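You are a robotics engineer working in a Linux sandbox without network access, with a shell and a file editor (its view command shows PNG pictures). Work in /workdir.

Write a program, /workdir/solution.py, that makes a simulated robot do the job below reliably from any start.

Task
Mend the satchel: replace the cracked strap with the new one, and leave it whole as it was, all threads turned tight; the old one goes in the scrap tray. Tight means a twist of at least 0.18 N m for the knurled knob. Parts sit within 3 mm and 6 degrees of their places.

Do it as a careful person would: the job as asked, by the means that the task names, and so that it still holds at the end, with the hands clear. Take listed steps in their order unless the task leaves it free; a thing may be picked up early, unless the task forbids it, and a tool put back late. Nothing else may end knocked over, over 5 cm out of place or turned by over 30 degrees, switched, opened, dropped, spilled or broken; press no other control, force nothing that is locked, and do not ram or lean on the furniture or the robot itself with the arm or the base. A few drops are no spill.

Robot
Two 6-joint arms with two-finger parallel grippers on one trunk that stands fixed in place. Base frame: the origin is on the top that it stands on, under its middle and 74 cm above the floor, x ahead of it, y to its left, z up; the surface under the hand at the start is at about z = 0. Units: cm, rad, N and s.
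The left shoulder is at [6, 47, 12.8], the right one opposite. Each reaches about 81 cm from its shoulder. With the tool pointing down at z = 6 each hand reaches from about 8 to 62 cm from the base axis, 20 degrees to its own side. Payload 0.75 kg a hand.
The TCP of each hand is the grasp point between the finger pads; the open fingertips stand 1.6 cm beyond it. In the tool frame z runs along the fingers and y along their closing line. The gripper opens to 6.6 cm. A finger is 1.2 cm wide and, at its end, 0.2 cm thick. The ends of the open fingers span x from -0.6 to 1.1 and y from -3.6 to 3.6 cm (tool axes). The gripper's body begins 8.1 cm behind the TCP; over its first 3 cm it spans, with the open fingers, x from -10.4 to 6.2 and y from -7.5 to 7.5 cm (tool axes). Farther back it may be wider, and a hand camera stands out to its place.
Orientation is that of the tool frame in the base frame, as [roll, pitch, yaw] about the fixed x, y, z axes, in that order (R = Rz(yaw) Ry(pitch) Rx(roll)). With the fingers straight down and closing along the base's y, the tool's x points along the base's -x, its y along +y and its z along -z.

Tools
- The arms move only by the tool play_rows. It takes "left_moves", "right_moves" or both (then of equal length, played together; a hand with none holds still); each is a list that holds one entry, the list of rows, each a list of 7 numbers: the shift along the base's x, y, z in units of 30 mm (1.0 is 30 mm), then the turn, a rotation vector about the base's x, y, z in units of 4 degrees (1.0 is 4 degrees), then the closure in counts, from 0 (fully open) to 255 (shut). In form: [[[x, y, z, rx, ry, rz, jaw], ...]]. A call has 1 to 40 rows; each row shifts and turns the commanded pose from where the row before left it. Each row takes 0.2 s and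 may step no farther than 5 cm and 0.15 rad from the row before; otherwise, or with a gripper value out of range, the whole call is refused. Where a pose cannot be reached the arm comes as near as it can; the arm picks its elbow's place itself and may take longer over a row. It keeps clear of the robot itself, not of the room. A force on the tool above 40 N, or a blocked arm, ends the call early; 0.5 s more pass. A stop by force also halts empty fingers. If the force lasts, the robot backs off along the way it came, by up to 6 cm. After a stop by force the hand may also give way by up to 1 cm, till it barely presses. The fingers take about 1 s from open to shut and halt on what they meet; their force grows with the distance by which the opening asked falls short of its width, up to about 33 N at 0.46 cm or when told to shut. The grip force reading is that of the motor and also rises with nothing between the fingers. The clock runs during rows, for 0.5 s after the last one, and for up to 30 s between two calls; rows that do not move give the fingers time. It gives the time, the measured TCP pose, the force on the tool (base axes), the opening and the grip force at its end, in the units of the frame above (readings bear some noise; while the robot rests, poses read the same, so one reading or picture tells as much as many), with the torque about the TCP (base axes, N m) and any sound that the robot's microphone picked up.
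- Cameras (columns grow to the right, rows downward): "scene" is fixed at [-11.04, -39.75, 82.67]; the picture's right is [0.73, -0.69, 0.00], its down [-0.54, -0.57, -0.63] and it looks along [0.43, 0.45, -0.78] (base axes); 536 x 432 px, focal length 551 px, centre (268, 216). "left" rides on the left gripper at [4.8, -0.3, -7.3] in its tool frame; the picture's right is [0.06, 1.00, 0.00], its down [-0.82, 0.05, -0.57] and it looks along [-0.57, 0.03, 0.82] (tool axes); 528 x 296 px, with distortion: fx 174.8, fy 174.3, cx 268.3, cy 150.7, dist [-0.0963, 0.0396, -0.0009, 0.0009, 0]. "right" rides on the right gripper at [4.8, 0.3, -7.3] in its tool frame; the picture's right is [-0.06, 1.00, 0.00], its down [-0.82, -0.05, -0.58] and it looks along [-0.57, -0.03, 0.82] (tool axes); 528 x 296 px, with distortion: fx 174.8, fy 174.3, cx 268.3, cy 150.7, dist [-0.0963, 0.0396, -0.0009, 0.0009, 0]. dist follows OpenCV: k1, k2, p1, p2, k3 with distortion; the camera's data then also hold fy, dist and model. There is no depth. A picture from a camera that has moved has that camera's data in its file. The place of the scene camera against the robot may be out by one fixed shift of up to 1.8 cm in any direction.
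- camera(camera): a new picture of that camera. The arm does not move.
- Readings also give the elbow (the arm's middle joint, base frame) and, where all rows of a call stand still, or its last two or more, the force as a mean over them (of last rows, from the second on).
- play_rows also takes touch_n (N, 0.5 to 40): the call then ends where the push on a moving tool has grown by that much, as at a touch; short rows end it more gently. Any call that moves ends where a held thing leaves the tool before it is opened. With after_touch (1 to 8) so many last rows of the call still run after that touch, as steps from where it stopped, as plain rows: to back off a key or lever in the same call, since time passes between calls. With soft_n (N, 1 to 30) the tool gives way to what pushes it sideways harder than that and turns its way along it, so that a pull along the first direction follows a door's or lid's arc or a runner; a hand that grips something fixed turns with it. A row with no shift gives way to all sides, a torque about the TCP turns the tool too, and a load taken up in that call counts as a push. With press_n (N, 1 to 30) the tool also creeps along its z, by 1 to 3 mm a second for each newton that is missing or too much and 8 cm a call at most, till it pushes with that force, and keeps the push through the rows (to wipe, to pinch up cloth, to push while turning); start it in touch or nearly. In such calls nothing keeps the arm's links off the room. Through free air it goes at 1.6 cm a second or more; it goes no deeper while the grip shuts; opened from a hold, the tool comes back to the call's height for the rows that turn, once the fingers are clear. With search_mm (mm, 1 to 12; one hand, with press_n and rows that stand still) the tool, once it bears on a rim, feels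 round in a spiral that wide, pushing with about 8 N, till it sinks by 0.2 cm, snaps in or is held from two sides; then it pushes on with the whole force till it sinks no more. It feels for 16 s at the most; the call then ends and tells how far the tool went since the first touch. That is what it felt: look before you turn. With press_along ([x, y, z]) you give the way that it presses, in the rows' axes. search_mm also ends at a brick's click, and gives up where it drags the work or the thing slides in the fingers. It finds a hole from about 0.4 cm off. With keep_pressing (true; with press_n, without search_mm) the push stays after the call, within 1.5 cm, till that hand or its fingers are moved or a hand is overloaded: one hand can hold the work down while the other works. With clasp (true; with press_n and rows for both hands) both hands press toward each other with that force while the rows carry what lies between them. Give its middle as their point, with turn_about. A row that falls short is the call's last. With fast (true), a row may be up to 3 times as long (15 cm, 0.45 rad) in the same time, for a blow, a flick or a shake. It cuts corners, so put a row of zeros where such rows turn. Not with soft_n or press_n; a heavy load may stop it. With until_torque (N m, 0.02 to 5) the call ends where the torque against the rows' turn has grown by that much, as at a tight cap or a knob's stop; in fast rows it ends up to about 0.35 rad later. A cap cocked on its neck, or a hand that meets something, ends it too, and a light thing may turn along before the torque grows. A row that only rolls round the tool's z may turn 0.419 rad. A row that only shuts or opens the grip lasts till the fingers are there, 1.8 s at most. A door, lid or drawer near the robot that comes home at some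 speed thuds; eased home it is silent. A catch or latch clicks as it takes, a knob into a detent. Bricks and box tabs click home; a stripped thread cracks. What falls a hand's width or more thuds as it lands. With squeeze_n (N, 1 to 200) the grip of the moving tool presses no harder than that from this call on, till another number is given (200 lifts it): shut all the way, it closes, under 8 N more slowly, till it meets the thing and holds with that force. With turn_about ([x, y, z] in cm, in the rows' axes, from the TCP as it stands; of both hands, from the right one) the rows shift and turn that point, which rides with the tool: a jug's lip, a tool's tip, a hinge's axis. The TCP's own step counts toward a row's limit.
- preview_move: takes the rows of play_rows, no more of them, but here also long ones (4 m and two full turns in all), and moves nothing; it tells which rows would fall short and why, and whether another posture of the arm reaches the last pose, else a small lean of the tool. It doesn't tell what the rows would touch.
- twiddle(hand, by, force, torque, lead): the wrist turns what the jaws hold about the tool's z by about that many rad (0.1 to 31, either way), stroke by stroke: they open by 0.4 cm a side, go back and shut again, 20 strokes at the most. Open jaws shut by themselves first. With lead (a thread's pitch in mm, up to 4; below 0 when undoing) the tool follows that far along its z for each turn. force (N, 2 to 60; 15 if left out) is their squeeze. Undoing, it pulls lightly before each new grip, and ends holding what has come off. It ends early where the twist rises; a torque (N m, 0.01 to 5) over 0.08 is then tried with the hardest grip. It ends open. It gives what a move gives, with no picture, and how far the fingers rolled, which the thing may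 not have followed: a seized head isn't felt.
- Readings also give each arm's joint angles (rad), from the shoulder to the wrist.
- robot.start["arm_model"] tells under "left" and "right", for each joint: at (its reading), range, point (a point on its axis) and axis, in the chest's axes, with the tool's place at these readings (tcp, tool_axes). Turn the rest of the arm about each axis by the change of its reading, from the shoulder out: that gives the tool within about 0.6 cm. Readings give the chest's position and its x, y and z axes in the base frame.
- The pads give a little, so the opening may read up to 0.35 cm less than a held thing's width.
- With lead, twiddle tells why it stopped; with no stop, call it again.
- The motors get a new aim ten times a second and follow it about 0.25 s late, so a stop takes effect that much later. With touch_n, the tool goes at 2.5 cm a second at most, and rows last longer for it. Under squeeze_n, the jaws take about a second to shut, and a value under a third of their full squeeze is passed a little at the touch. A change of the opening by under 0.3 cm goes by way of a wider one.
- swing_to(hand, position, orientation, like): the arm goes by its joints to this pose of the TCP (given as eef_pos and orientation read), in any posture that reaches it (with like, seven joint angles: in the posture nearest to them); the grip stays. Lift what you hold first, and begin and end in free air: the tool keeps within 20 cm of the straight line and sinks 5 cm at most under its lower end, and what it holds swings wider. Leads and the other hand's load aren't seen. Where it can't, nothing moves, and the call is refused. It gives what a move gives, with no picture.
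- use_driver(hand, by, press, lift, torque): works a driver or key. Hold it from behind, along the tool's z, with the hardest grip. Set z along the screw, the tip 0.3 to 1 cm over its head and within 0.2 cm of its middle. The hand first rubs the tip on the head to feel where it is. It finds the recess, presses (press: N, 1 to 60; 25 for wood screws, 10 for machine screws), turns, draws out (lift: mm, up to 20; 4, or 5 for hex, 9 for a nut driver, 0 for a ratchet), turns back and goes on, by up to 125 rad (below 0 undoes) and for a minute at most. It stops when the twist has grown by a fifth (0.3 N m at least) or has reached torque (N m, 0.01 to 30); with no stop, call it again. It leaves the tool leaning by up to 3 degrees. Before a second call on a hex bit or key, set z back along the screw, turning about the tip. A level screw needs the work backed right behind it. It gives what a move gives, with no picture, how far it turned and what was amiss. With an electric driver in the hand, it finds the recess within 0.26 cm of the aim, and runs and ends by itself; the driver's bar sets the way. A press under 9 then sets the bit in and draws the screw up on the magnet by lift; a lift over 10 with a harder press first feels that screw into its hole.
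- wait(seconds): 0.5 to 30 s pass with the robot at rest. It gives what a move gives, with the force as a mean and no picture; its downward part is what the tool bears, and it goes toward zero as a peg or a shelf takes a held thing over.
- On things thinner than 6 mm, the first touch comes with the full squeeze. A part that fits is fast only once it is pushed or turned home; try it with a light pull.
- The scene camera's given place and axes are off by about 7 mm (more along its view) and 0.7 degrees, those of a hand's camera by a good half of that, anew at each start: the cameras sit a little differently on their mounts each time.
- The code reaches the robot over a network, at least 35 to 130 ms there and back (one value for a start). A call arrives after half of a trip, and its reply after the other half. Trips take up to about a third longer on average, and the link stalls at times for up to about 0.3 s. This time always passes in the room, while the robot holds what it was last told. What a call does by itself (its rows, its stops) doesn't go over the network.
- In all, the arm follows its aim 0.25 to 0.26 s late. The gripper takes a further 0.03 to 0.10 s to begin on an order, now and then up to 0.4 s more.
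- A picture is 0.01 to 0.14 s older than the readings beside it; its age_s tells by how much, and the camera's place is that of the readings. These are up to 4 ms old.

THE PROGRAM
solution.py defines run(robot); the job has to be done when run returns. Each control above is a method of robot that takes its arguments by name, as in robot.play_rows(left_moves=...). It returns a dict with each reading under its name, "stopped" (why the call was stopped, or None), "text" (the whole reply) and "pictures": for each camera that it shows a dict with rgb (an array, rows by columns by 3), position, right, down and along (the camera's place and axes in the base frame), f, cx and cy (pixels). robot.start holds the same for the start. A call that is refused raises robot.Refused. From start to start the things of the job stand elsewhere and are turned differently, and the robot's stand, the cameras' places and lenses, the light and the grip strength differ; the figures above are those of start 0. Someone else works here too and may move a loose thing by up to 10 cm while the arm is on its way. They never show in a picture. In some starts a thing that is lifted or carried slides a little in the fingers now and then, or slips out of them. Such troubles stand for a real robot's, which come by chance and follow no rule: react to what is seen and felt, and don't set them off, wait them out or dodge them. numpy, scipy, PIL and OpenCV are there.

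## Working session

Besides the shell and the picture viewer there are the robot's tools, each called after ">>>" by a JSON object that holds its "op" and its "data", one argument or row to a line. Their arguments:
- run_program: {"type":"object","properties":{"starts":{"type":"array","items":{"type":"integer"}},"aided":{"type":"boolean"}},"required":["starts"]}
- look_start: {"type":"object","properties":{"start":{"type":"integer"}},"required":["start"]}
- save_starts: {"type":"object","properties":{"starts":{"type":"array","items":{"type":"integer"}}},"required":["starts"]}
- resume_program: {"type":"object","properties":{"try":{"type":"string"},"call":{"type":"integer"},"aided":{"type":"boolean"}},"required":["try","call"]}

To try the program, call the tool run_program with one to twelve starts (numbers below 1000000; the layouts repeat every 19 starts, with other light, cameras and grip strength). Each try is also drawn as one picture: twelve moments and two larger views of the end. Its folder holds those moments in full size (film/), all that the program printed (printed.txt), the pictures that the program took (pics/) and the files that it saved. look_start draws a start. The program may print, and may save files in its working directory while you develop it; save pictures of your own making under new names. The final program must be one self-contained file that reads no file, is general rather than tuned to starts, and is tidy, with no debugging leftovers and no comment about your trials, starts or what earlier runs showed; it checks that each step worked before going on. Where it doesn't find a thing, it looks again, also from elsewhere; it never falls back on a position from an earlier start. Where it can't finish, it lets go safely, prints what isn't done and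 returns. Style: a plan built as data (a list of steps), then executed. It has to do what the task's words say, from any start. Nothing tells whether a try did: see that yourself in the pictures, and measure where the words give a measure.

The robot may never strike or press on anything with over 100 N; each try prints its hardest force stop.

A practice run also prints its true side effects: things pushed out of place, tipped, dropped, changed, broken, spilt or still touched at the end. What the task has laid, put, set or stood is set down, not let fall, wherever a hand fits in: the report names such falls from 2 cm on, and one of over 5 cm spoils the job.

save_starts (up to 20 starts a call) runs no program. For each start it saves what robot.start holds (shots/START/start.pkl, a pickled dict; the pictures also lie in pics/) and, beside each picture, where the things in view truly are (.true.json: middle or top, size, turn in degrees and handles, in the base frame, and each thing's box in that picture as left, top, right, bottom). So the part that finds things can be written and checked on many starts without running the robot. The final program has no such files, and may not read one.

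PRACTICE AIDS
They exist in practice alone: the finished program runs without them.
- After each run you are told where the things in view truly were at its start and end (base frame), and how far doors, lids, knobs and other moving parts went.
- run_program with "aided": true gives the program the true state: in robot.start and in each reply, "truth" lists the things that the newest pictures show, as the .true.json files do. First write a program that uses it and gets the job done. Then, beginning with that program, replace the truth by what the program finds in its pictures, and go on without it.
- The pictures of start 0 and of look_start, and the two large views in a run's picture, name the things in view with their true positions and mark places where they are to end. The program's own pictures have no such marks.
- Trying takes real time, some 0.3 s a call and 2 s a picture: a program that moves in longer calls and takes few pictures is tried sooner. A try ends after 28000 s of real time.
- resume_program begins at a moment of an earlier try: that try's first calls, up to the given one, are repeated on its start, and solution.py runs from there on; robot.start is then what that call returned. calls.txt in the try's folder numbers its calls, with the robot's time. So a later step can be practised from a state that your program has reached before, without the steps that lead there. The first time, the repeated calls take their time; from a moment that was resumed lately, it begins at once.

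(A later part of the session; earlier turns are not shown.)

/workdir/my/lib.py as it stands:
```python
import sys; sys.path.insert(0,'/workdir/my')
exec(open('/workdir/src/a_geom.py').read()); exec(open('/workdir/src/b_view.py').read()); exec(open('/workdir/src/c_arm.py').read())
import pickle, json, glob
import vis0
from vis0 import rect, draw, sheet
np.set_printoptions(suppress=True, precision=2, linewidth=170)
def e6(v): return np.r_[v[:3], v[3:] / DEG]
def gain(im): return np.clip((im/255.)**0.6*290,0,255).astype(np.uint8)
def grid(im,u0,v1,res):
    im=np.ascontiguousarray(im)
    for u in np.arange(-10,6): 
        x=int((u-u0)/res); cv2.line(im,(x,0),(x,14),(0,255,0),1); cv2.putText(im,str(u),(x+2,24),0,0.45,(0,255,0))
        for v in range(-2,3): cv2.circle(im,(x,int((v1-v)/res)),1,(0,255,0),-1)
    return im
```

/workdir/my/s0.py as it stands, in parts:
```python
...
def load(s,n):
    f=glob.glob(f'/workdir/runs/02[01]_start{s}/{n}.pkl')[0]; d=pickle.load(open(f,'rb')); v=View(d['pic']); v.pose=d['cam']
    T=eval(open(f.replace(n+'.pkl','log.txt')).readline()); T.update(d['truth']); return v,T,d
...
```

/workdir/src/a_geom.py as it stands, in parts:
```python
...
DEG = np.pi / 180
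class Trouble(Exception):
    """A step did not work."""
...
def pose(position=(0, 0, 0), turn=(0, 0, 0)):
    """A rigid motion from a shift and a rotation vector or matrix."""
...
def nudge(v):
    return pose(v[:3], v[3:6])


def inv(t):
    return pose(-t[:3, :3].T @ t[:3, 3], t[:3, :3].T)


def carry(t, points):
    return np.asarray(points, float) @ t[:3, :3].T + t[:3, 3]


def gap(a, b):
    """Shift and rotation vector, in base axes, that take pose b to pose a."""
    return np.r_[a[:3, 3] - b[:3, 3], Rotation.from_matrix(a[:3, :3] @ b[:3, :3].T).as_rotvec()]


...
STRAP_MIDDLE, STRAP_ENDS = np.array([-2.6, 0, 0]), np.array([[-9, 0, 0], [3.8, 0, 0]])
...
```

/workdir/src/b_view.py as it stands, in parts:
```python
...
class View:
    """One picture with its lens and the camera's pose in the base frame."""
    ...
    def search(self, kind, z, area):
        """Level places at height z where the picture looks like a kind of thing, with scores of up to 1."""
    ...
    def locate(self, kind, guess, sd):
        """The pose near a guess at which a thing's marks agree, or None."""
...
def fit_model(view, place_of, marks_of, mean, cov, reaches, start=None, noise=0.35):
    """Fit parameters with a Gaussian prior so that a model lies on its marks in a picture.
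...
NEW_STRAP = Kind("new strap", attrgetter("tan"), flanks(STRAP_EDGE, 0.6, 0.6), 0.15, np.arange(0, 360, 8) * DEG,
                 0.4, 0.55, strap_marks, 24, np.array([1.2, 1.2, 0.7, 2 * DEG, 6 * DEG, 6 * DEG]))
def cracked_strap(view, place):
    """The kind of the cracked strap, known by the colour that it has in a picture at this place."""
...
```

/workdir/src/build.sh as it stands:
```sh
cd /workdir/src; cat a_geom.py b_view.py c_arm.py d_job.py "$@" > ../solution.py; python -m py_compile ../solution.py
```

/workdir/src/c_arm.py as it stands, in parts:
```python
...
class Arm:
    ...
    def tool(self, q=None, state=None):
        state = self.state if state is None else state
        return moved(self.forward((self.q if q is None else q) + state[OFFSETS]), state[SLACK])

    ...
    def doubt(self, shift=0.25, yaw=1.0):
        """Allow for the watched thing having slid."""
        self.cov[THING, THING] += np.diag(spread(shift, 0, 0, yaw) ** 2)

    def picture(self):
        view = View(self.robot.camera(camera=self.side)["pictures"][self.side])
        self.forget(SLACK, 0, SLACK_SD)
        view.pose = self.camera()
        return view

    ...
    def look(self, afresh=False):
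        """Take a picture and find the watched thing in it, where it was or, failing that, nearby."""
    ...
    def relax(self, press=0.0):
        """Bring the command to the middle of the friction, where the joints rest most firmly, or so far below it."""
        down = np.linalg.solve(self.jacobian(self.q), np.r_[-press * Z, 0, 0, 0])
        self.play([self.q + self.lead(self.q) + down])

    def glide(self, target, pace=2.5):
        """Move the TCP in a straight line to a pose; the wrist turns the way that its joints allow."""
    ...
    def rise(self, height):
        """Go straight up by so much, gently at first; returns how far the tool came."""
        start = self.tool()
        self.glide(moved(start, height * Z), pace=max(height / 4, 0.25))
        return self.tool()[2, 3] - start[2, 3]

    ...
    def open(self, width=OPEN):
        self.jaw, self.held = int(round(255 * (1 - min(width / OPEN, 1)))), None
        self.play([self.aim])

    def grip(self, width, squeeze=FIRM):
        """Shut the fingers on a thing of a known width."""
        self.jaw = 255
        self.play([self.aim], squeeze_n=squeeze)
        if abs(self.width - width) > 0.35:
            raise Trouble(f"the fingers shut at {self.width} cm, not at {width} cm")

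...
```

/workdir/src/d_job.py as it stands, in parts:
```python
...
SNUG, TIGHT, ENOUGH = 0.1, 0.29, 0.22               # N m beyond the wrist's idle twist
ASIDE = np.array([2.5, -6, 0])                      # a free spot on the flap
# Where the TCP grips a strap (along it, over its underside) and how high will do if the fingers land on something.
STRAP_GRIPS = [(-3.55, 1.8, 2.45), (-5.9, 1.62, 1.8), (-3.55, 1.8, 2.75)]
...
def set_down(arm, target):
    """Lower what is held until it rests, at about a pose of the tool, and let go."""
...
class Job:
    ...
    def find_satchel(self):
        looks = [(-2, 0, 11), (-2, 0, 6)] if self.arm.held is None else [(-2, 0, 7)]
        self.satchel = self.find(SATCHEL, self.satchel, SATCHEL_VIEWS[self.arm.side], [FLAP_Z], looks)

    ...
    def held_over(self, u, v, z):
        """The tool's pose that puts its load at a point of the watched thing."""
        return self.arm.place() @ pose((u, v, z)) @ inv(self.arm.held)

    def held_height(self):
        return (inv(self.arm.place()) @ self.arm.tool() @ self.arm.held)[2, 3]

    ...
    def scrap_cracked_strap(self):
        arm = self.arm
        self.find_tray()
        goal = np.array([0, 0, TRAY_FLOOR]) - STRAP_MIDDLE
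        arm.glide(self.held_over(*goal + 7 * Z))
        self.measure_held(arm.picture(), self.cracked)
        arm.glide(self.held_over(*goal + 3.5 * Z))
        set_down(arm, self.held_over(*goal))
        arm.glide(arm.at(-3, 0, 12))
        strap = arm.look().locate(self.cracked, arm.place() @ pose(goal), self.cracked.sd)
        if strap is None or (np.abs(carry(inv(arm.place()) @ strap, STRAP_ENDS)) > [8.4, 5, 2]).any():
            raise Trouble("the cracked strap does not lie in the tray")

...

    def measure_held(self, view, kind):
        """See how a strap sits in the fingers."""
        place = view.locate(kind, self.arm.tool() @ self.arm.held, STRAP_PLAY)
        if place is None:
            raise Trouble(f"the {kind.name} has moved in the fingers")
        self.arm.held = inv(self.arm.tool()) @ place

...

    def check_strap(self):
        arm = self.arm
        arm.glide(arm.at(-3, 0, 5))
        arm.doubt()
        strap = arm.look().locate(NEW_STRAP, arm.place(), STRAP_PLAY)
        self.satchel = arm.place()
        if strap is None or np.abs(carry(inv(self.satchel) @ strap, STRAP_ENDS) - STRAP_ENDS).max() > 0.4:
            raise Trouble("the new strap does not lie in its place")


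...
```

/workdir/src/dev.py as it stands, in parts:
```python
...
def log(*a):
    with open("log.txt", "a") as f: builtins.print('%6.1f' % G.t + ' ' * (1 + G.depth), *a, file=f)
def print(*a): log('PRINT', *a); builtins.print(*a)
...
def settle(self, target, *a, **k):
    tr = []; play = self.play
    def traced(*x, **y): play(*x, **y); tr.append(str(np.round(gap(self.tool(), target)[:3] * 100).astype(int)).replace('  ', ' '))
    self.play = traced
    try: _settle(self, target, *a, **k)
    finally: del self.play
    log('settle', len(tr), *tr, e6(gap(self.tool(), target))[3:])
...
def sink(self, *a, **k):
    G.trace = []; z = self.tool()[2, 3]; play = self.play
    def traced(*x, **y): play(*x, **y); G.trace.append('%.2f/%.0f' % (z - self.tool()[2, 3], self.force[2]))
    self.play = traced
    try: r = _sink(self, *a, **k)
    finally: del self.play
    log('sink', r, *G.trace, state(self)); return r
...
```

```bash
cd /workdir/my && cat > hm1.py <<'EOF'
exec(open('/workdir/my/lib.py').read())
STRAP_PLAY = np.array([0.3, 0.1, 0.3, 2 * DEG, 4 * DEG, 2 * DEG])
rng=np.random.default_rng(0)
def loc(v,kind,guess,sd):
    base = inv(v.pose) @ guess
    fits = [fit_model(v, lambda w: base @ nudge(w), kind.marks, np.zeros(6), np.diag(sd ** 2), r) for r in ((5, 3, 3, 2), (14, 8, 5, 3, 3, 2))]
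    w,_,m=max(fits,key=lambda f:len(f[2])); return guess@nudge(w),len(m)
for run in sys.argv[1:]:
  K=None
  for f in sorted(glob.glob(f'/workdir/runs/{run}/p*.pkl')):
    d=pickle.load(open(f,'rb'))
    v=View(d['pic']); v.pose=d['cam']
    if d['side']=='left' and K is None and d['kind']=='satchel' and d['width']<5.5: K=cracked_strap(v,d['place'])
    if d['held'] is None or d['width']<3.2: continue
    kind=K if d['side']=='left' else NEW_STRAP
    g=d['tool']@d['held']
    p,n=loc(v,kind,g,STRAP_PLAY)
    out=[]
    for dv in ([0.6,0,0,0,0,0],[-0.6,0,0,0,0,0],[0,0,0.5,0,0,0],[0,0,-0.5,0,0,0],[0,0,0,0,0.15,0],[0,0,0,0,-0.15,0]):
        c=pose((-3.55,0,0.3)); q,k=loc(v,kind,p@c@nudge(np.array(dv))@inv(c),STRAP_PLAY); out.append('%d:%.2f'%(k,np.abs(carry(q,STRAP_ENDS)-carry(p,STRAP_ENDS)).max()))
    print(f[14:-4],kind.name[:3],n,e6(gap(inv(g)@p,np.eye(4))),*out)
EOF
python hm1.py 026_start14 026_start5 027_start0 027_start38 027_start42 027_start5
```

```text
026_start14/p26 new 48 [ 0.01 -0.06  0.02 -1.92  1.07 -0.25] 49:0.04 48:0.01 48:0.02 48:0.01 48:0.02 48:0.03
026_start14/p27 new 54 [ 0.01 -0.06  0.07 -3.69  0.57 -0.23] 54:0.03 54:0.03 54:0.03 54:0.02 54:0.03 54:0.02
026_start14/p28 new 54 [-0.   -0.    0.01 -1.7   0.13  0.06] 54:0.01 54:0.01 54:0.01 54:0.01 54:0.02 54:0.01
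026_start14/p29 new 22 [ -0.36  -0.2   -0.39   0.39 -10.62  -3.6 ] 19:1.97 33:1.99 28:1.62 33:1.96 32:1.91 26:2.18
026_start14/p30 new 10 [ 0.45 -0.3  -0.05  0.68 -5.11 -3.82] 10:0.59 8:0.79 8:0.17 8:0.48 9:1.68 7:1.70
026_start14/p31 new 5 [ 0.32 -0.1  -0.01  0.37  2.89  3.6 ] 5:0.62 6:0.75 5:0.98 7:1.20 10:1.74 7:1.41
026_start14/p33 new 26 [ 0.05 -0.35 -1.09  1.   -0.45  0.37] 27:0.10 27:0.01 27:0.02 27:0.08 28:0.12 26:0.02
026_start14/p34 new 29 [ 0.22 -0.13 -1.03  0.48 -0.55 -0.35] 30:0.08 29:0.01 29:0.03 29:0.06 30:0.09 29:0.02
026_start14/p35 new 28 [ 0.15  0.06 -0.99 -0.08 -0.47 -0.15] 28:0.07 28:0.01 28:0.02 27:0.08 28:0.08 28:0.02
026_start14/p36 new 29 [ 0.32 -0.07 -1.    0.34 -0.82 -0.44] 29:0.07 29:0.01 29:0.02 29:0.05 29:0.08 29:0.02
026_start14/p37 new 29 [ 0.27  0.04 -0.98  0.04 -0.77 -0.07] 29:0.08 29:0.01 29:0.02 30:0.08 29:0.08 30:0.02
026_start14/p38 new 30 [ 0.25  0.05 -0.97  0.32 -0.62 -0.1 ] 31:0.05 30:0.01 30:0.02 31:0.10 31:0.06 30:0.02
026_start14/p39 new 32 [ 0.25 -0.13 -1.01  0.36 -0.39 -0.14] 32:0.06 32:0.02 31:0.01 32:0.05 32:0.06 32:0.00
026_start14/p40 new 8 [ 0.13 -0.01 -0.26 -0.02 -3.43  0.01] 22:3.30 5:0.60 7:0.14 14:2.22 13:1.66 8:0.65
026_start5/p29 new 51 [ 0.11 -0.04  0.06  0.11  0.33  0.07] 52:0.01 52:0.01 52:0.01 52:0.01 52:0.00 51:0.01
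026_start5/p30 new 54 [ 0.11 -0.04  0.05 -0.23  0.38  0.06] 54:0.01 54:0.00 54:0.00 54:0.00 54:0.00 54:0.01
026_start5/p31 new 54 [ 0.   -0.   -0.    0.04 -0.07 -0.01] 54:0.00 54:0.02 54:0.01 54:0.00 54:0.01 54:0.00
026_start5/p32 new 21 [ -0.1   -0.04  -0.23   0.81 -19.59  -1.74] 19:0.51 32:0.88 21:0.58 19:1.38 33:3.32 22:0.54
026_start5/p33 new 10 [-0.19 -0.04 -0.07  1.11  4.72 -0.32] 13:0.59 12:0.60 10:0.26 9:0.29 11:1.66 11:0.06
026_start5/p34 new 11 [ 0.09  0.06 -0.18  0.19 -5.87  0.9 ] 9:0.34 12:0.41 10:1.06 8:0.90 13:1.08 9:0.65
027_start0/p22 cra 48 [-0.14  0.02 -0.27  1.02  1.96  0.11] 48:0.33 50:0.23 48:0.66 48:0.30 49:0.26 48:0.29
027_start0/p23 cra 51 [-0.16  0.01 -0.37  0.09 -0.1  -0.04] 51:0.01 51:0.00 51:0.00 51:0.00 51:0.01 51:0.01
027_start0/p35 new 50 [-0.12 -0.04  0.09 -2.36 -0.22  0.  ] 48:0.02 49:0.01 49:0.02 49:0.01 50:0.05 49:0.02
027_start0/p36 new 54 [-0.12 -0.04  0.08 -2.13 -0.08  0.02] 54:0.02 54:0.02 54:0.02 54:0.01 54:0.01 54:0.02
027_start0/p37 new 54 [ 0.   -0.    0.02 -2.16 -0.02  0.04] 54:0.02 54:0.02 54:0.02 54:0.02 54:0.02 54:0.02
027_start38/p28 cra 55 [-0.05 -0.   -0.4   0.53 -0.7   0.09] 55:0.00 54:0.75 55:0.00 54:0.75 55:0.00 56:0.71
027_start38/p29 cra 55 [-0.16  0.   -0.55  1.26 -5.03 -0.45] 54:0.07 55:0.06 54:0.07 53:0.14 53:0.14 54:0.14
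027_start38/p35 new 54 [0.03 0.13 0.08 3.04 0.06 1.23] 54:0.03 54:0.03 54:0.04 54:0.03 54:0.03 54:0.03
027_start38/p36 new 54 [0.03 0.13 0.08 3.03 0.04 1.23] 54:0.03 54:0.03 54:0.04 54:0.03 54:0.04 54:0.03
027_start38/p37 new 54 [-0.    0.    0.01  1.19  0.1  -0.04] 54:0.01 54:0.01 54:0.02 54:0.01 54:0.02 54:0.01
027_start42/p22 cra 53 [-0.12  0.02 -0.33  0.6   0.23  0.11] 53:0.00 52:0.03 53:0.01 52:0.03 53:0.01 52:0.03
027_start42/p23 cra 44 [-0.05  0.   -0.34  1.41  0.4  -0.08] 46:0.00 46:0.01 46:0.04 46:0.01 46:0.01 46:0.01
027_start42/p29 new 54 [-0.03 -0.   -0.35 -0.47  3.91  0.12] 54:0.01 54:0.00 54:0.00 54:0.00 54:0.00 54:0.00
027_start42/p30 new 54 [-0.03 -0.   -0.35 -0.51  3.89  0.12] 54:0.05 54:0.00 54:0.00 54:0.00 54:0.00 54:0.00
027_start42/p31 new 54 [-0.   -0.    0.   -0.34 -0.01  0.01] 54:0.01 54:0.00 54:0.00 54:0.00 54:0.00 35:0.95
027_start5/p22 cra 54 [-0.14  0.04 -0.05 -0.1  -2.06  0.28] 53:0.01 52:0.11 53:0.11 52:0.11 53:0.11 52:0.11
027_start5/p23 cra 46 [-0.06  0.04 -0.03  0.06 -0.41  0.28] 45:0.02 49:0.68 46:0.01 51:0.68 47:0.57 50:0.68
027_start5/p29 new 50 [-0.03  0.03  0.17  3.27 -1.06 -0.28] 49:0.09 50:0.07 50:0.08 50:0.07 50:0.08 50:0.07
027_start5/p30 new 54 [-0.03  0.04  0.21  4.84 -1.11 -0.26] 54:0.07 54:0.06 54:0.07 54:0.06 54:0.07 54:0.06
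027_start5/p31 new 54 [-0.    0.    0.02  1.75  0.2  -0.07] 54:0.02 54:0.02 54:0.02 54:0.02 54:0.03 54:0.02
```

```bash
cd /workdir/src && cat > /workdir/my/sub.py <<'EOF'
def sub(f, *pairs):
    f='/workdir/src/'+f
    s=open(f).read()
    for a,b in zip(pairs[::2],pairs[1::2]):
        assert s.count(a)==1,(f,a,s.count(a))
        s=s.replace(a,b)
    open(f,'w').write(s)
def between(f, a, b, new):
    f='/workdir/src/'+f
    s=open(f).read(); i=s.index(a); j=s.index(b,i) if b else len(s)
    open(f,'w').write(s[:i]+new+s[j:])
EOF
python - <<'EOF'
exec(open('/workdir/my/sub.py').read())
sub('d_job.py','''        arm.glide(self.held_over(*goal + 7 * Z))
        self.measure_held(arm.picture(), self.cracked)
        arm.glide(self.held_over(*goal + 3.5 * Z))
''','''        for height in (7, 3.5):
            arm.glide(self.held_over(*goal + height * Z))
''','''ASIDE = np.array([2.5, -6, 0])                      # a free spot on the flap
''','''ASIDE, STRAP_ASIDE = np.array([[2.5, -6, 0], [1, 6, 0]])    # free spots on the flap
''')
between('d_job.py','    def measure_held(','    def check_strap(','''    def hover_strap(self, height):
        """Bring the new strap over its pegs and see how it sits in the fingers; returns whether it was seen."""
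        arm = self.arm
        arm.glide(self.held_over(0, 0, height))
        place = arm.look().locate(NEW_STRAP, arm.tool() @ arm.held, STRAP_PLAY)
        if place is not None:
            arm.held = inv(arm.tool()) @ place
        return place is not None

    def fit_new_strap(self):
        """Lower the new strap over its pegs; if it will not go, lay it down for a fresh grip."""
        arm = self.arm
        self.find_satchel()
        for _ in range(4):
            if not all(self.hover_strap(height) for height in (2.6, 1.8)):
                break
            arm.settle(self.held_over(0, 0, 1.5), 0.04)
            arm.sink(2.2)
            if self.held_height() < 0.25:
                arm.relax()
                arm.open(5.0)
                arm.rise(2.5)
                return self.check_strap()
            arm.rise(2.6 - self.held_height())
            arm.doubt()
        for place in (4 * Z, STRAP_ASIDE + 4 * Z):
            arm.glide(self.held_over(*place))
        set_down(arm, self.held_over(*STRAP_ASIDE))
        raise Trouble("the new strap does not go over its pegs")

''')
EOF
sh build.sh dev.py; cat > /workdir/my/sm.py <<'EOF'
import sys,glob,re
for pat in sys.argv[1:]:
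  for d in sorted(glob.glob('/workdir/runs/'+pat+'*')):
    try: L=open(d+'/log.txt').read().splitlines()
    except Exception: continue
    fits={}; step=''; out=[]; settles=[]
    for l in L:
        if '=====' in l: step=l.split('===== ')[1].split(' call')[0]
        m=re.search(r'fit (True|False) \[([\d, ]+)\].* in (\w+)',l)
        if m:
            n=max(map(int,m[2].split(','))); fits.setdefault(m[3][:3],[]).append(n)
            if m[1]=='False': out.append(f'nofit:{m[3][:3]}@{l.split()[0]}')
        m=re.search(r'locate ([a-z ]+) \[([\d, ]+)\] (\S+)',l)
        if m:
            fits.setdefault('L'+m[1][:3],[]).append(max(map(int,m[2].split(','))))
        m=re.search(r'settle (\d)',l)
        if m: settles.append(int(m[1]))
        if 'TROUBLE' in l or 'SOUND' in l or 'Traceback' in l: out.append(l.strip()[:110])
        m=re.search(r'feel ([\d.]+) idle',l)
        if m and float(m[1])>0: out.append('T'+m[1])
    print(d.split('/')[-1],L[-1].strip()[:60],'|',' '.join(f'{k}{min(v)}-{max(v)}x{len(v)}' for k,v in fits.items()),'| s7:',settles.count(7),'|',*out)
EOF
python /workdir/my/sm.py 027
```

```text
027_start0 839.6  PRINT The satchel is mended. | scr33-50x3 sat71-110x32 Lkno10-18x4 Lcra46-52x2 new14-49x8 Lnew49-54x4 | s7: 4 | nofit:new@344.1 392.0  TROUBLE the fingers shut at 0.0 cm, not at 3.5 cm nofit:new@405.3 T0.31
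027_start38 767.7  PRINT The satchel is mended. | scr35-50x3 sat78-112x32 Lkno13-23x4 cra45-51x3 Lcra46-52x2 new49-54x3 Lnew51-54x4 | s7: 1 | 296.3  TROUBLE stopped in row 7 (left hand): the held thing left the tool; the commanded pose is now the measu T0.33
027_start42 774.3  PRINT The satchel is mended. | scr42-53x3 sat65-110x33 Lkno9-23x6 Lcra37-52x2 new48-55x3 Lnew52-54x4 | s7: 1 | T0.23 T0.3
027_start5 642.8  PRINT Not done: pick up the knob; start the knob on i | scr34-48x3 sat68-113x41 Lkno7-35x20 Lcra44-52x2 new47-50x3 Lnew54-54x3 | s7: 1 | 436.3  TROUBLE stopped in row 14 (right hand): the held thing left the tool; the commanded pose is now the mea 474.3  TROUBLE the knob is on its thread 517.8  TROUBLE the knob is on its thread 553.4  TROUBLE the knob is on its thread 593.0  TROUBLE the knob is on its thread 633.2  TROUBLE the knob is on its thread
```

>>> {"op": "run_program", "data": {
  "starts": [43,39,40,41,44,45],
  "aided": true
}}

```text
start 43: the program ran to its end; ended at 817 s after 552 calls; force stops 0; side effects: none; picture: runs/028_start43/film.png
truly, at the start (base frame, cm): leather satchel middle [29.7, -1.2, 3.6], turned -86.0 degrees; new strap middle [22.3, -29.0, 1.4], turned 18.0 degrees; knurled knob middle [26.7, -1.4, 7.2], turned -86.0 degrees; cracked strap middle [24.1, -1.6, 6.6], turned -86.0 degrees; scrap tray top [20.7, 24.0, 0.4], turned -91.0 degrees; strap rest middle [29.1, -27.1, 0.9], turned -72.0 degrees; leaflet middle [53.9, -5.2, 13.3], turned -90.0 degrees; scrap tray middle [20.7, 24.0, 1.3], turned -91.0 degrees
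truly, at the end (base frame, cm): leather satchel middle [29.3, -2.0, 3.6], turned -86.0 degrees; new strap middle [23.6, -2.3, 6.6], turned -86.0 degrees; knurled knob middle [26.3, -2.2, 7.2], turned -136.0 degrees; cracked strap middle [20.9, 23.7, 1.0], turned -91.0 degrees; scrap tray top [20.7, 24.0, 0.4], turned -91.0 degrees; strap rest middle [29.1, -27.1, 0.9], turned -73.0 degrees; scrap tray middle [20.7, 24.0, 1.3], turned -91.0 degrees; leaflet middle [53.9, -5.2, 13.3], turned -90.0 degrees; leaflet middle [29.9, 65.5, 13.3], turned -90.0 degrees
Could not take off the cracked strap: stopped in row 7 (left hand): the held thing left the tool; the commanded pose is now the measured one.
The satchel is mended.

start 39: the program ran to its end; ended at 841 s after 536 calls; force stops 0; side effects: none; picture: runs/028_start39/film.png
truly, at the start (base frame, cm): leather satchel middle [23.0, -5.1, 3.6], turned -104.0 degrees; new strap middle [26.8, -38.6, 0.6], turned -115.0 degrees; knurled knob middle [20.1, -4.4, 7.2], turned -104.0 degrees; cracked strap middle [17.5, -3.8, 6.6], turned -104.0 degrees; scrap tray top [21.9, 21.8, 0.4], turned -75.0 degrees; leaflet middle [53.0, 0.8, 13.3], turned -90.0 degrees; strap rest middle [24.8, -31.0, 0.9], turned -108.0 degrees; scrap tray middle [21.9, 21.8, 1.3], turned -75.0 degrees
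truly, at the end (base frame, cm): leather satchel middle [22.6, -5.8, 3.6], turned -103.0 degrees; new strap middle [17.2, -4.5, 6.6], turned -103.0 degrees; knurled knob middle [19.7, -5.1, 7.2], turned -176.0 degrees; cracked strap middle [21.9, 21.5, 1.0], turned -76.0 degrees; scrap tray top [21.9, 21.8, 0.4], turned -75.0 degrees; strap rest middle [24.8, -30.9, 0.9], turned -108.0 degrees; scrap tray middle [21.9, 21.8, 1.3], turned -75.0 degrees; leaflet middle [29.9, 65.5, 13.3], turned -90.0 degrees; leaflet middle [53.0, 0.8, 13.3], turned -90.0 degrees
The satchel is mended.

start 40: the program ran to its end; ended at 733 s after 486 calls; force stops 0; side effects: none; picture: runs/028_start40/film.png
truly, at the start (base frame, cm): leather satchel middle [27.3, 1.1, 3.6], turned -72.0 degrees; new strap middle [29.6, -24.7, 1.1], turned 144.0 degrees; knurled knob middle [24.5, 0.1, 7.2], turned -72.0 degrees; cracked strap middle [22.0, -0.6, 6.6], turned -72.0 degrees; scrap tray top [24.3, 28.1, 0.4], turned -76.0 degrees; scrap tray middle [24.3, 28.1, 1.3], turned -76.0 degrees; leaflet middle [54.9, 6.4, 13.3], turned -89.0 degrees; strap rest middle [19.9, -22.7, 0.9], turned -99.0 degrees
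truly, at the end (base frame, cm): leather satchel middle [26.9, 0.2, 3.6], turned -72.0 degrees; new strap middle [21.6, -1.5, 6.6], turned -72.0 degrees; knurled knob middle [24.1, -0.7, 7.2], turned -111.0 degrees; cracked strap middle [24.4, 27.7, 1.0], turned -76.0 degrees; scrap tray top [24.3, 28.1, 0.4], turned -76.0 degrees; scrap tray middle [24.3, 28.1, 1.3], turned -76.0 degrees; strap rest middle [19.9, -22.7, 0.9], turned -99.0 degrees; leaflet middle [54.9, 6.4, 13.3], turned -89.0 degrees; leaflet middle [29.9, 70.5, 13.3], turned -90.0 degrees
The satchel is mended.

start 41: the program ran to its end; ended at 745 s after 506 calls; force stops 0; side effects: none; picture: runs/028_start41/film.png
truly, at the start (base frame, cm): leather satchel middle [30.1, 0.9, 3.6], turned -105.0 degrees; new strap middle [47.4, -31.2, 1.3], turned -30.0 degrees; knurled knob middle [27.2, 1.7, 7.2], turned -105.0 degrees; cracked strap middle [24.6, 2.3, 6.6], turned -105.0 degrees; scrap tray top [37.4, 26.6, 0.4], turned -94.0 degrees; scrap tray middle [37.4, 26.6, 1.3], turned -94.0 degrees; strap rest middle [40.3, -26.4, 0.9], turned -91.0 degrees; leaflet middle [61.7, 6.8, 13.3], turned -83.0 degrees
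truly, at the end (base frame, cm): leather satchel middle [29.6, 0.1, 3.6], turned -104.0 degrees; new strap middle [24.2, 1.5, 6.6], turned -104.0 degrees; knurled knob middle [26.7, 0.8, 7.2], turned -166.0 degrees; cracked strap middle [37.7, 26.5, 1.0], turned -93.0 degrees; scrap tray top [37.4, 26.6, 0.4], turned -94.0 degrees; scrap tray middle [37.4, 26.6, 1.3], turned -94.0 degrees; strap rest middle [40.3, -26.4, 0.9], turned -91.0 degrees; leaflet middle [61.7, 6.8, 13.3], turned -83.0 degrees; leaflet middle [39.9, 70.5, 13.3], turned -90.0 degrees
The satchel is mended.

start 44: the program ran to its end; ended at 855 s after 548 calls; force stops 0; side effects: none; picture: runs/028_start44/film.png
truly, at the start (base frame, cm): leather satchel middle [29.8, 0.8, 3.6], turned -104.0 degrees; new strap middle [28.6, -26.5, 1.7], turned -15.0 degrees; knurled knob middle [26.9, 1.5, 7.2], turned -104.0 degrees; cracked strap middle [24.3, 2.1, 6.6], turned -104.0 degrees; scrap tray top [35.5, 28.9, 0.4], turned -88.0 degrees; strap rest middle [34.8, -21.9, 0.9], turned -94.0 degrees; scrap tray middle [35.5, 28.9, 1.3], turned -88.0 degrees; leaflet middle [61.8, 2.5, 13.3], turned -96.0 degrees
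truly, at the end (base frame, cm): leather satchel middle [29.2, -0.2, 3.6], turned -103.0 degrees; new strap middle [23.8, 1.2, 6.6], turned -103.0 degrees; knurled knob middle [26.3, 0.5, 7.2], turned -152.0 degrees; cracked strap middle [35.6, 28.7, 1.0], turned -88.0 degrees; scrap tray top [35.5, 28.9, 0.4], turned -88.0 degrees; scrap tray middle [35.5, 28.9, 1.3], turned -88.0 degrees; strap rest middle [34.8, -21.9, 0.9], turned -94.0 degrees; leaflet middle [61.8, 2.5, 13.3], turned -96.0 degrees; leaflet middle [39.9, 70.5, 13.3], turned -90.0 degrees
Could not start the knob on its thread: stopped in row 6 (right hand): the held thing left the tool; the commanded pose is now the measured one.
The satchel is mended.

start 45: the program ran to its end; ended at 799 s after 531 calls; force stops 0; side effects: none; picture: runs/028_start45/film.png
truly, at the start (base frame, cm): leather satchel middle [28.9, -6.9, 3.6], turned -95.0 degrees; new strap middle [43.6, -29.5, 1.7], turned -46.0 degrees; knurled knob middle [25.9, -6.6, 7.2], turned -95.0 degrees; cracked strap middle [23.3, -6.4, 6.6], turned -95.0 degrees; scrap tray top [26.9, 21.8, 0.4], turned -87.0 degrees; strap rest middle [36.7, -31.5, 0.9], turned -78.0 degrees; scrap tray middle [26.9, 21.8, 1.3], turned -87.0 degrees; leaflet middle [63.5, -14.3, 13.3], turned -95.0 degrees
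truly, at the end (base frame, cm): leather satchel middle [28.0, -7.6, 3.6], turned -94.0 degrees; new strap middle [22.4, -7.1, 6.6], turned -94.0 degrees; knurled knob middle [25.1, -7.3, 7.2], turned -147.0 degrees; cracked strap middle [26.8, 21.4, 1.0], turned -87.0 degrees; scrap tray top [26.9, 21.6, 0.4], turned -86.0 degrees; strap rest middle [36.7, -31.5, 0.9], turned -78.0 degrees; scrap tray middle [26.9, 21.6, 1.3], turned -86.0 degrees; leaflet middle [63.5, -14.3, 13.3], turned -95.0 degrees; leaflet middle [39.9, 65.5, 13.3], turned -90.0 degrees; type holder middle [16.0, 65.5, 1.2], turned -90.0 degrees
The satchel is mended.
```

```bash
cd /workdir && python my/sm.py 028; awk '/===== start the knob/{f=1} /===== turn the knob/{f=0} f' runs/028_start44/log.txt | grep -v search | cut -c1-200; echo; awk '/===== take off/{f=1} /===== lay the/{f=0} f' runs/028_start43/log.txt | grep -v search | cut -c1-200
```

```text
028_start39 841.3  PRINT The satchel is mended. | scr36-54x3 sat62-110x32 Lkno17-25x3 Lcra60-60x1 new48-52x3 Lnew54-54x4 | s7: 3 | T0.31
028_start40 732.9  PRINT The satchel is mended. | scr34-51x3 sat68-116x32 Lkno18-29x3 Lcra57-57x1 new50-53x3 Lnew51-54x4 | s7: 0 | T0.32
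028_start41 744.9  PRINT The satchel is mended. | scr35-51x3 sat70-111x32 Lkno21-25x3 Lcra59-59x1 new51-56x3 Lnew53-54x4 | s7: 1 | T0.3
028_start43 816.5  PRINT The satchel is mended. | scr38-50x3 sat64-110x32 Lkno20-25x3 cra52-57x3 Lcra58-58x1 new48-50x4 Lnew52-54x4 | s7: 1 | 294.8  TROUBLE stopped in row 7 (left hand): the held thing left the tool; the commanded pose is now the measu T0.34
028_start44 854.7  PRINT The satchel is mended. | scr36-53x3 sat62-111x35 Lkno17-24x5 Lcra59-59x1 new49-54x3 Lnew52-54x4 | s7: 2 | 439.0  TROUBLE stopped in row 6 (right hand): the held thing left the tool; the commanded pose is now the meas T0.32
028_start45 798.9  PRINT The satchel is mended. | scr42-49x3 sat60-104x33 Lkno19-23x3 Lcra59-59x1 new44-56x3 Lnew53-54x4 | s7: 0 | T0.29
 436.6  ===== start the knob on its thread call 240
 439.0  STOPPED stopped in row 6 (right hand): the held thing left the tool; the commanded pose is now the measured one w 0.0 F [-0.6  0.1 -0.2] 
 439.0  TROUBLE stopped in row 6 (right hand): the held thing left the tool; the commanded pose is now the measured one
 439.0  PRINT Could not start the knob on its thread: stopped in row 6 (right hand): the held thing left the tool; the commanded pose is now the measured one.
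 441.0  rise 2 2.89 r in satch [ 2.83 -5.83  6.67  0.62 -0.44 -0.12] F [ 0.   0.5 -2.4] tw -0.01 w 0.0
 443.5  ===== pick up the knob call 244
 445.8  PIC p36 knur ([28.0, -5.5, 6.8], -137.0, 0)
 445.8  fit True [89, 89, 89, 89] place [ 27.5    1.39   5.99  -0.02   0.05 -12.75] r in satch [-2.04 -0.12 10.78 -0.05 -0.27  0.19] F [-2.1 -4.7 -1.2] tw 0.01 w 6.59
 447.7  PIC p37
 447.7  fit True [98, 98, 98, 98] place [ 27.49   1.42   5.99  -0.04   0.05 -12.72] r in satch [-2.15 -0.19  5.79  0.09  0.02  0.23] F [1.8 4.4 0.5] tw -0.00 w 6.59
 449.9  PIC p38
 449.9  fit True [72] place [ 27.49   1.44   5.99  -0.03   0.05 -12.73] r in satch [ 1.44 -5.92  6.14 -0.23  0.11  0.03] F [ 1.6  4.7 -0.3] tw -0.02 w 6.59
 449.9  locate knob [22, 23] [-0.05  0.02 -0.    0.01  0.   -0.  ]
 454.7  PIC p39
 454.7  locate knob [18, 18] [-0.03  0.13  0.   -0.   -0.    0.  ]
 458.9  settle 2 [-10  7 -1] [3 3 9] [-0.01 -0.09 -0.04]
 463.1  sink False 0.35/2 0.56/1 0.71/1 0.83/1 r in satch [ 2.67 -6.28  1.74 -0.12 -0.07 -0.01] F [ 0.5 -0.5  0.9] tw 0.01 w 4.18
 468.6  grip (2.5,) r in satch [ 2.72 -6.29  1.68 -0.19  0.03 89.76] F [-0.3  0.8 -0.1] tw 0.02 w 2.52 19.0
 473.9  grip (2.5,) r in satch [ 2.71 -6.25  1.7   0.01 -0.16  0.11] F [ 0.3  1.3 -0.8] tw -0.01 w 2.52 19.5
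 475.9  rise 1.2 1.03 r in satch [ 2.78 -6.28  2.73 -0.09 -0.32  0.14] F [ 0.  -0.7 -2.5] tw 0.00 w 2.52
 475.9  ===== start the knob on its thread call 267
 478.0  rise 0.97 0.95 r in satch [ 2.83 -6.31  3.68  0.   -0.41  0.12] F [ 0.7  1.4 -1.3] tw 0.03 w 2.52
 479.8  PIC p40 knur ([26.8, 1.2, 8.6], -137.0, 0)
 479.8  fit True [75] place [ 27.44   1.42   5.99  -0.02   0.05 -12.7 ] r in satch [ 0.1  -0.08  3.57 -0.3  -0.22 -0.  ] F [-1.2 -3.9 -1.5] tw 0.04 w 2.52
 494.3  settle 7 [ -1 -15 -20] [ 6 7 -3] [ 5 -5 7] [ -7 -1 -11] [ 0 5 17] [ 0 13 14] [ -2 -12 -5] [-0.13  0.06 -0.12]
 498.4  sink True 0.24/0 0.34/-1 0.50/6 0.50/10 r in satch [-0.03 -0.02  2.85 -0.12  0.04 -0.19] F [ 1.5 -0.5  9.5] tw 0.01 w 2.52
 502.4  roll_to 2.95 r in satch [ -0.     0.01   2.83  -0.07   0.08 -94.74] F [0.4 0.8 2.2] tw 0.09 w 2.52

 267.0  ===== take off the cracked strap call 123
 272.2  PIC p18
 272.2  fit True [110, 109, 109, 109] place [26.5  -1.25  5.99 -0.01  0.02  4.8 ] l in satch [-3.    0.02 12.31  0.08 -0.14 -0.53] F [-2.3  5.1 -1.6] tw -0.01 w 6.6
 274.1  PIC p19
 274.1  fit True [88, 88, 88, 88] place [26.52 -1.18  5.99 -0.    0.03  4.79] l in satch [-1.95 -0.04  6.06 -0.19  0.01  0.12] F [-0.5 -0.7  1.4] tw 0.04 w 6.6
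 274.1  PIC p20
 274.1  fit True [88] place [26.52 -1.2   5.99  0.    0.03  4.79] l in satch [-1.95 -0.03  6.01 -0.23  0.03  0.11] F [-0.5 -0.7  1.4] tw 0.04 w 6.6
 276.9  PIC p21
 276.9  fit True [102] place [26.57 -1.17  5.99 -0.    0.03  3.99] l in satch [-3.5  -0.08  4.53  0.27  0.09  0.07] F [ 2.1 -4.7  0.5] tw 0.01 w 4.4
 280.9  settle 2 [-10  9 -19] [-4 -8 4] [-0.16  0.05  0.06]
 290.5  sink False 0.17/1 0.44/0 0.72/2 0.79/2 0.96/1 1.09/0 1.40/1 1.62/2 1.72/1 1.87/1 l in satch [-3.67  0.02  1.77 -0.14  0.06  0.08] F [ 0.6 -1.1  1.3] tw -0.03 w 4.4
 292.4  grip (3.5,) l in satch [-3.67  0.07  1.79 -0.02  0.06  0.07] F [-0.3  0.1  0.2] tw -0.05 w 3.6 19.2
 294.8  STOPPED stopped in row 7 (left hand): the held thing left the tool; the commanded pose is now the measured one w 0.0 F [-0.9  0.7 -0.3] 
 294.8  TROUBLE stopped in row 7 (left hand): the held thing left the tool; the commanded pose is now the measured one
 294.8  PRINT Could not take off the cracked strap: stopped in row 7 (left hand): the held thing left the tool; the commanded pose is now the measured one.
 296.8  rise 2 3.04 l in satch [-3.6  -0.2   6.57 -1.05 -0.43 -0.01] F [ 0.   0.1 -1.2] tw -0.03 w 0.0
 299.2  ===== take off the cracked strap call 149
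 303.1  PIC p22 leat ([29.7, -1.1, 3.6], -87.0, 0) knur ([29.5, -7.2, 6.8], -120.0, 0) crac ([24.1, -1.4, 6.6], -86.0, 0)
 307.0  PIC p23
 307.0  fit True [53, 57, 56, 57] place [26.4  -1.09  6.52 -0.76  4.62  3.21] l in crack [-3.82  0.5  10.57  0.83 -4.7  -3.63] F [-1.   5.  -1.9] tw 0.01 w 6.6
 308.6  PIC p24
 308.6  fit True [53, 53, 48, 52] place [26.4  -1.09  6.5  -2.11  4.73  3.67] l in crack [-3.95 -0.16  7.75  2.   -4.54 -0.87] F [ 0.1 -0.6  1.4] tw -0.03 w 6.6
 311.5  PIC p25
 311.5  fit True [52] place [26.47 -1.05  6.39 -2.06  4.83  3.48] l in crack [-3.62  0.    4.65  0.14 -0.31 -0.05] F [ 1.4 -4.7  0.1] tw 0.01 w 4.46
 313.7  settle 1 [-2 0 10] [-0.01 -0.14 -0.09]
 323.3  sink False 0.28/1 0.51/2 0.58/2 0.96/1 1.00/0 1.30/1 1.43/1 1.56/2 1.79/2 1.90/2 l in crack [-3.54  0.01  1.79  0.14 -0.11  0.14] F [ 0.2 -0.2  1.9] tw 0.00 w 4.46
 325.3  grip (3.5,) l in crack [-3.56  0.05  1.81  0.32 -0.13  0.12] F [-1.1  2.3 -0.5] tw -0.08 w 3.6 18.8
 327.2  rise 1.8 1.61 l in crack [-3.76  0.1   3.41  0.42 -0.01  0.3 ] F [-0.3  0.4 -2.2] tw -0.03 w 3.6
```

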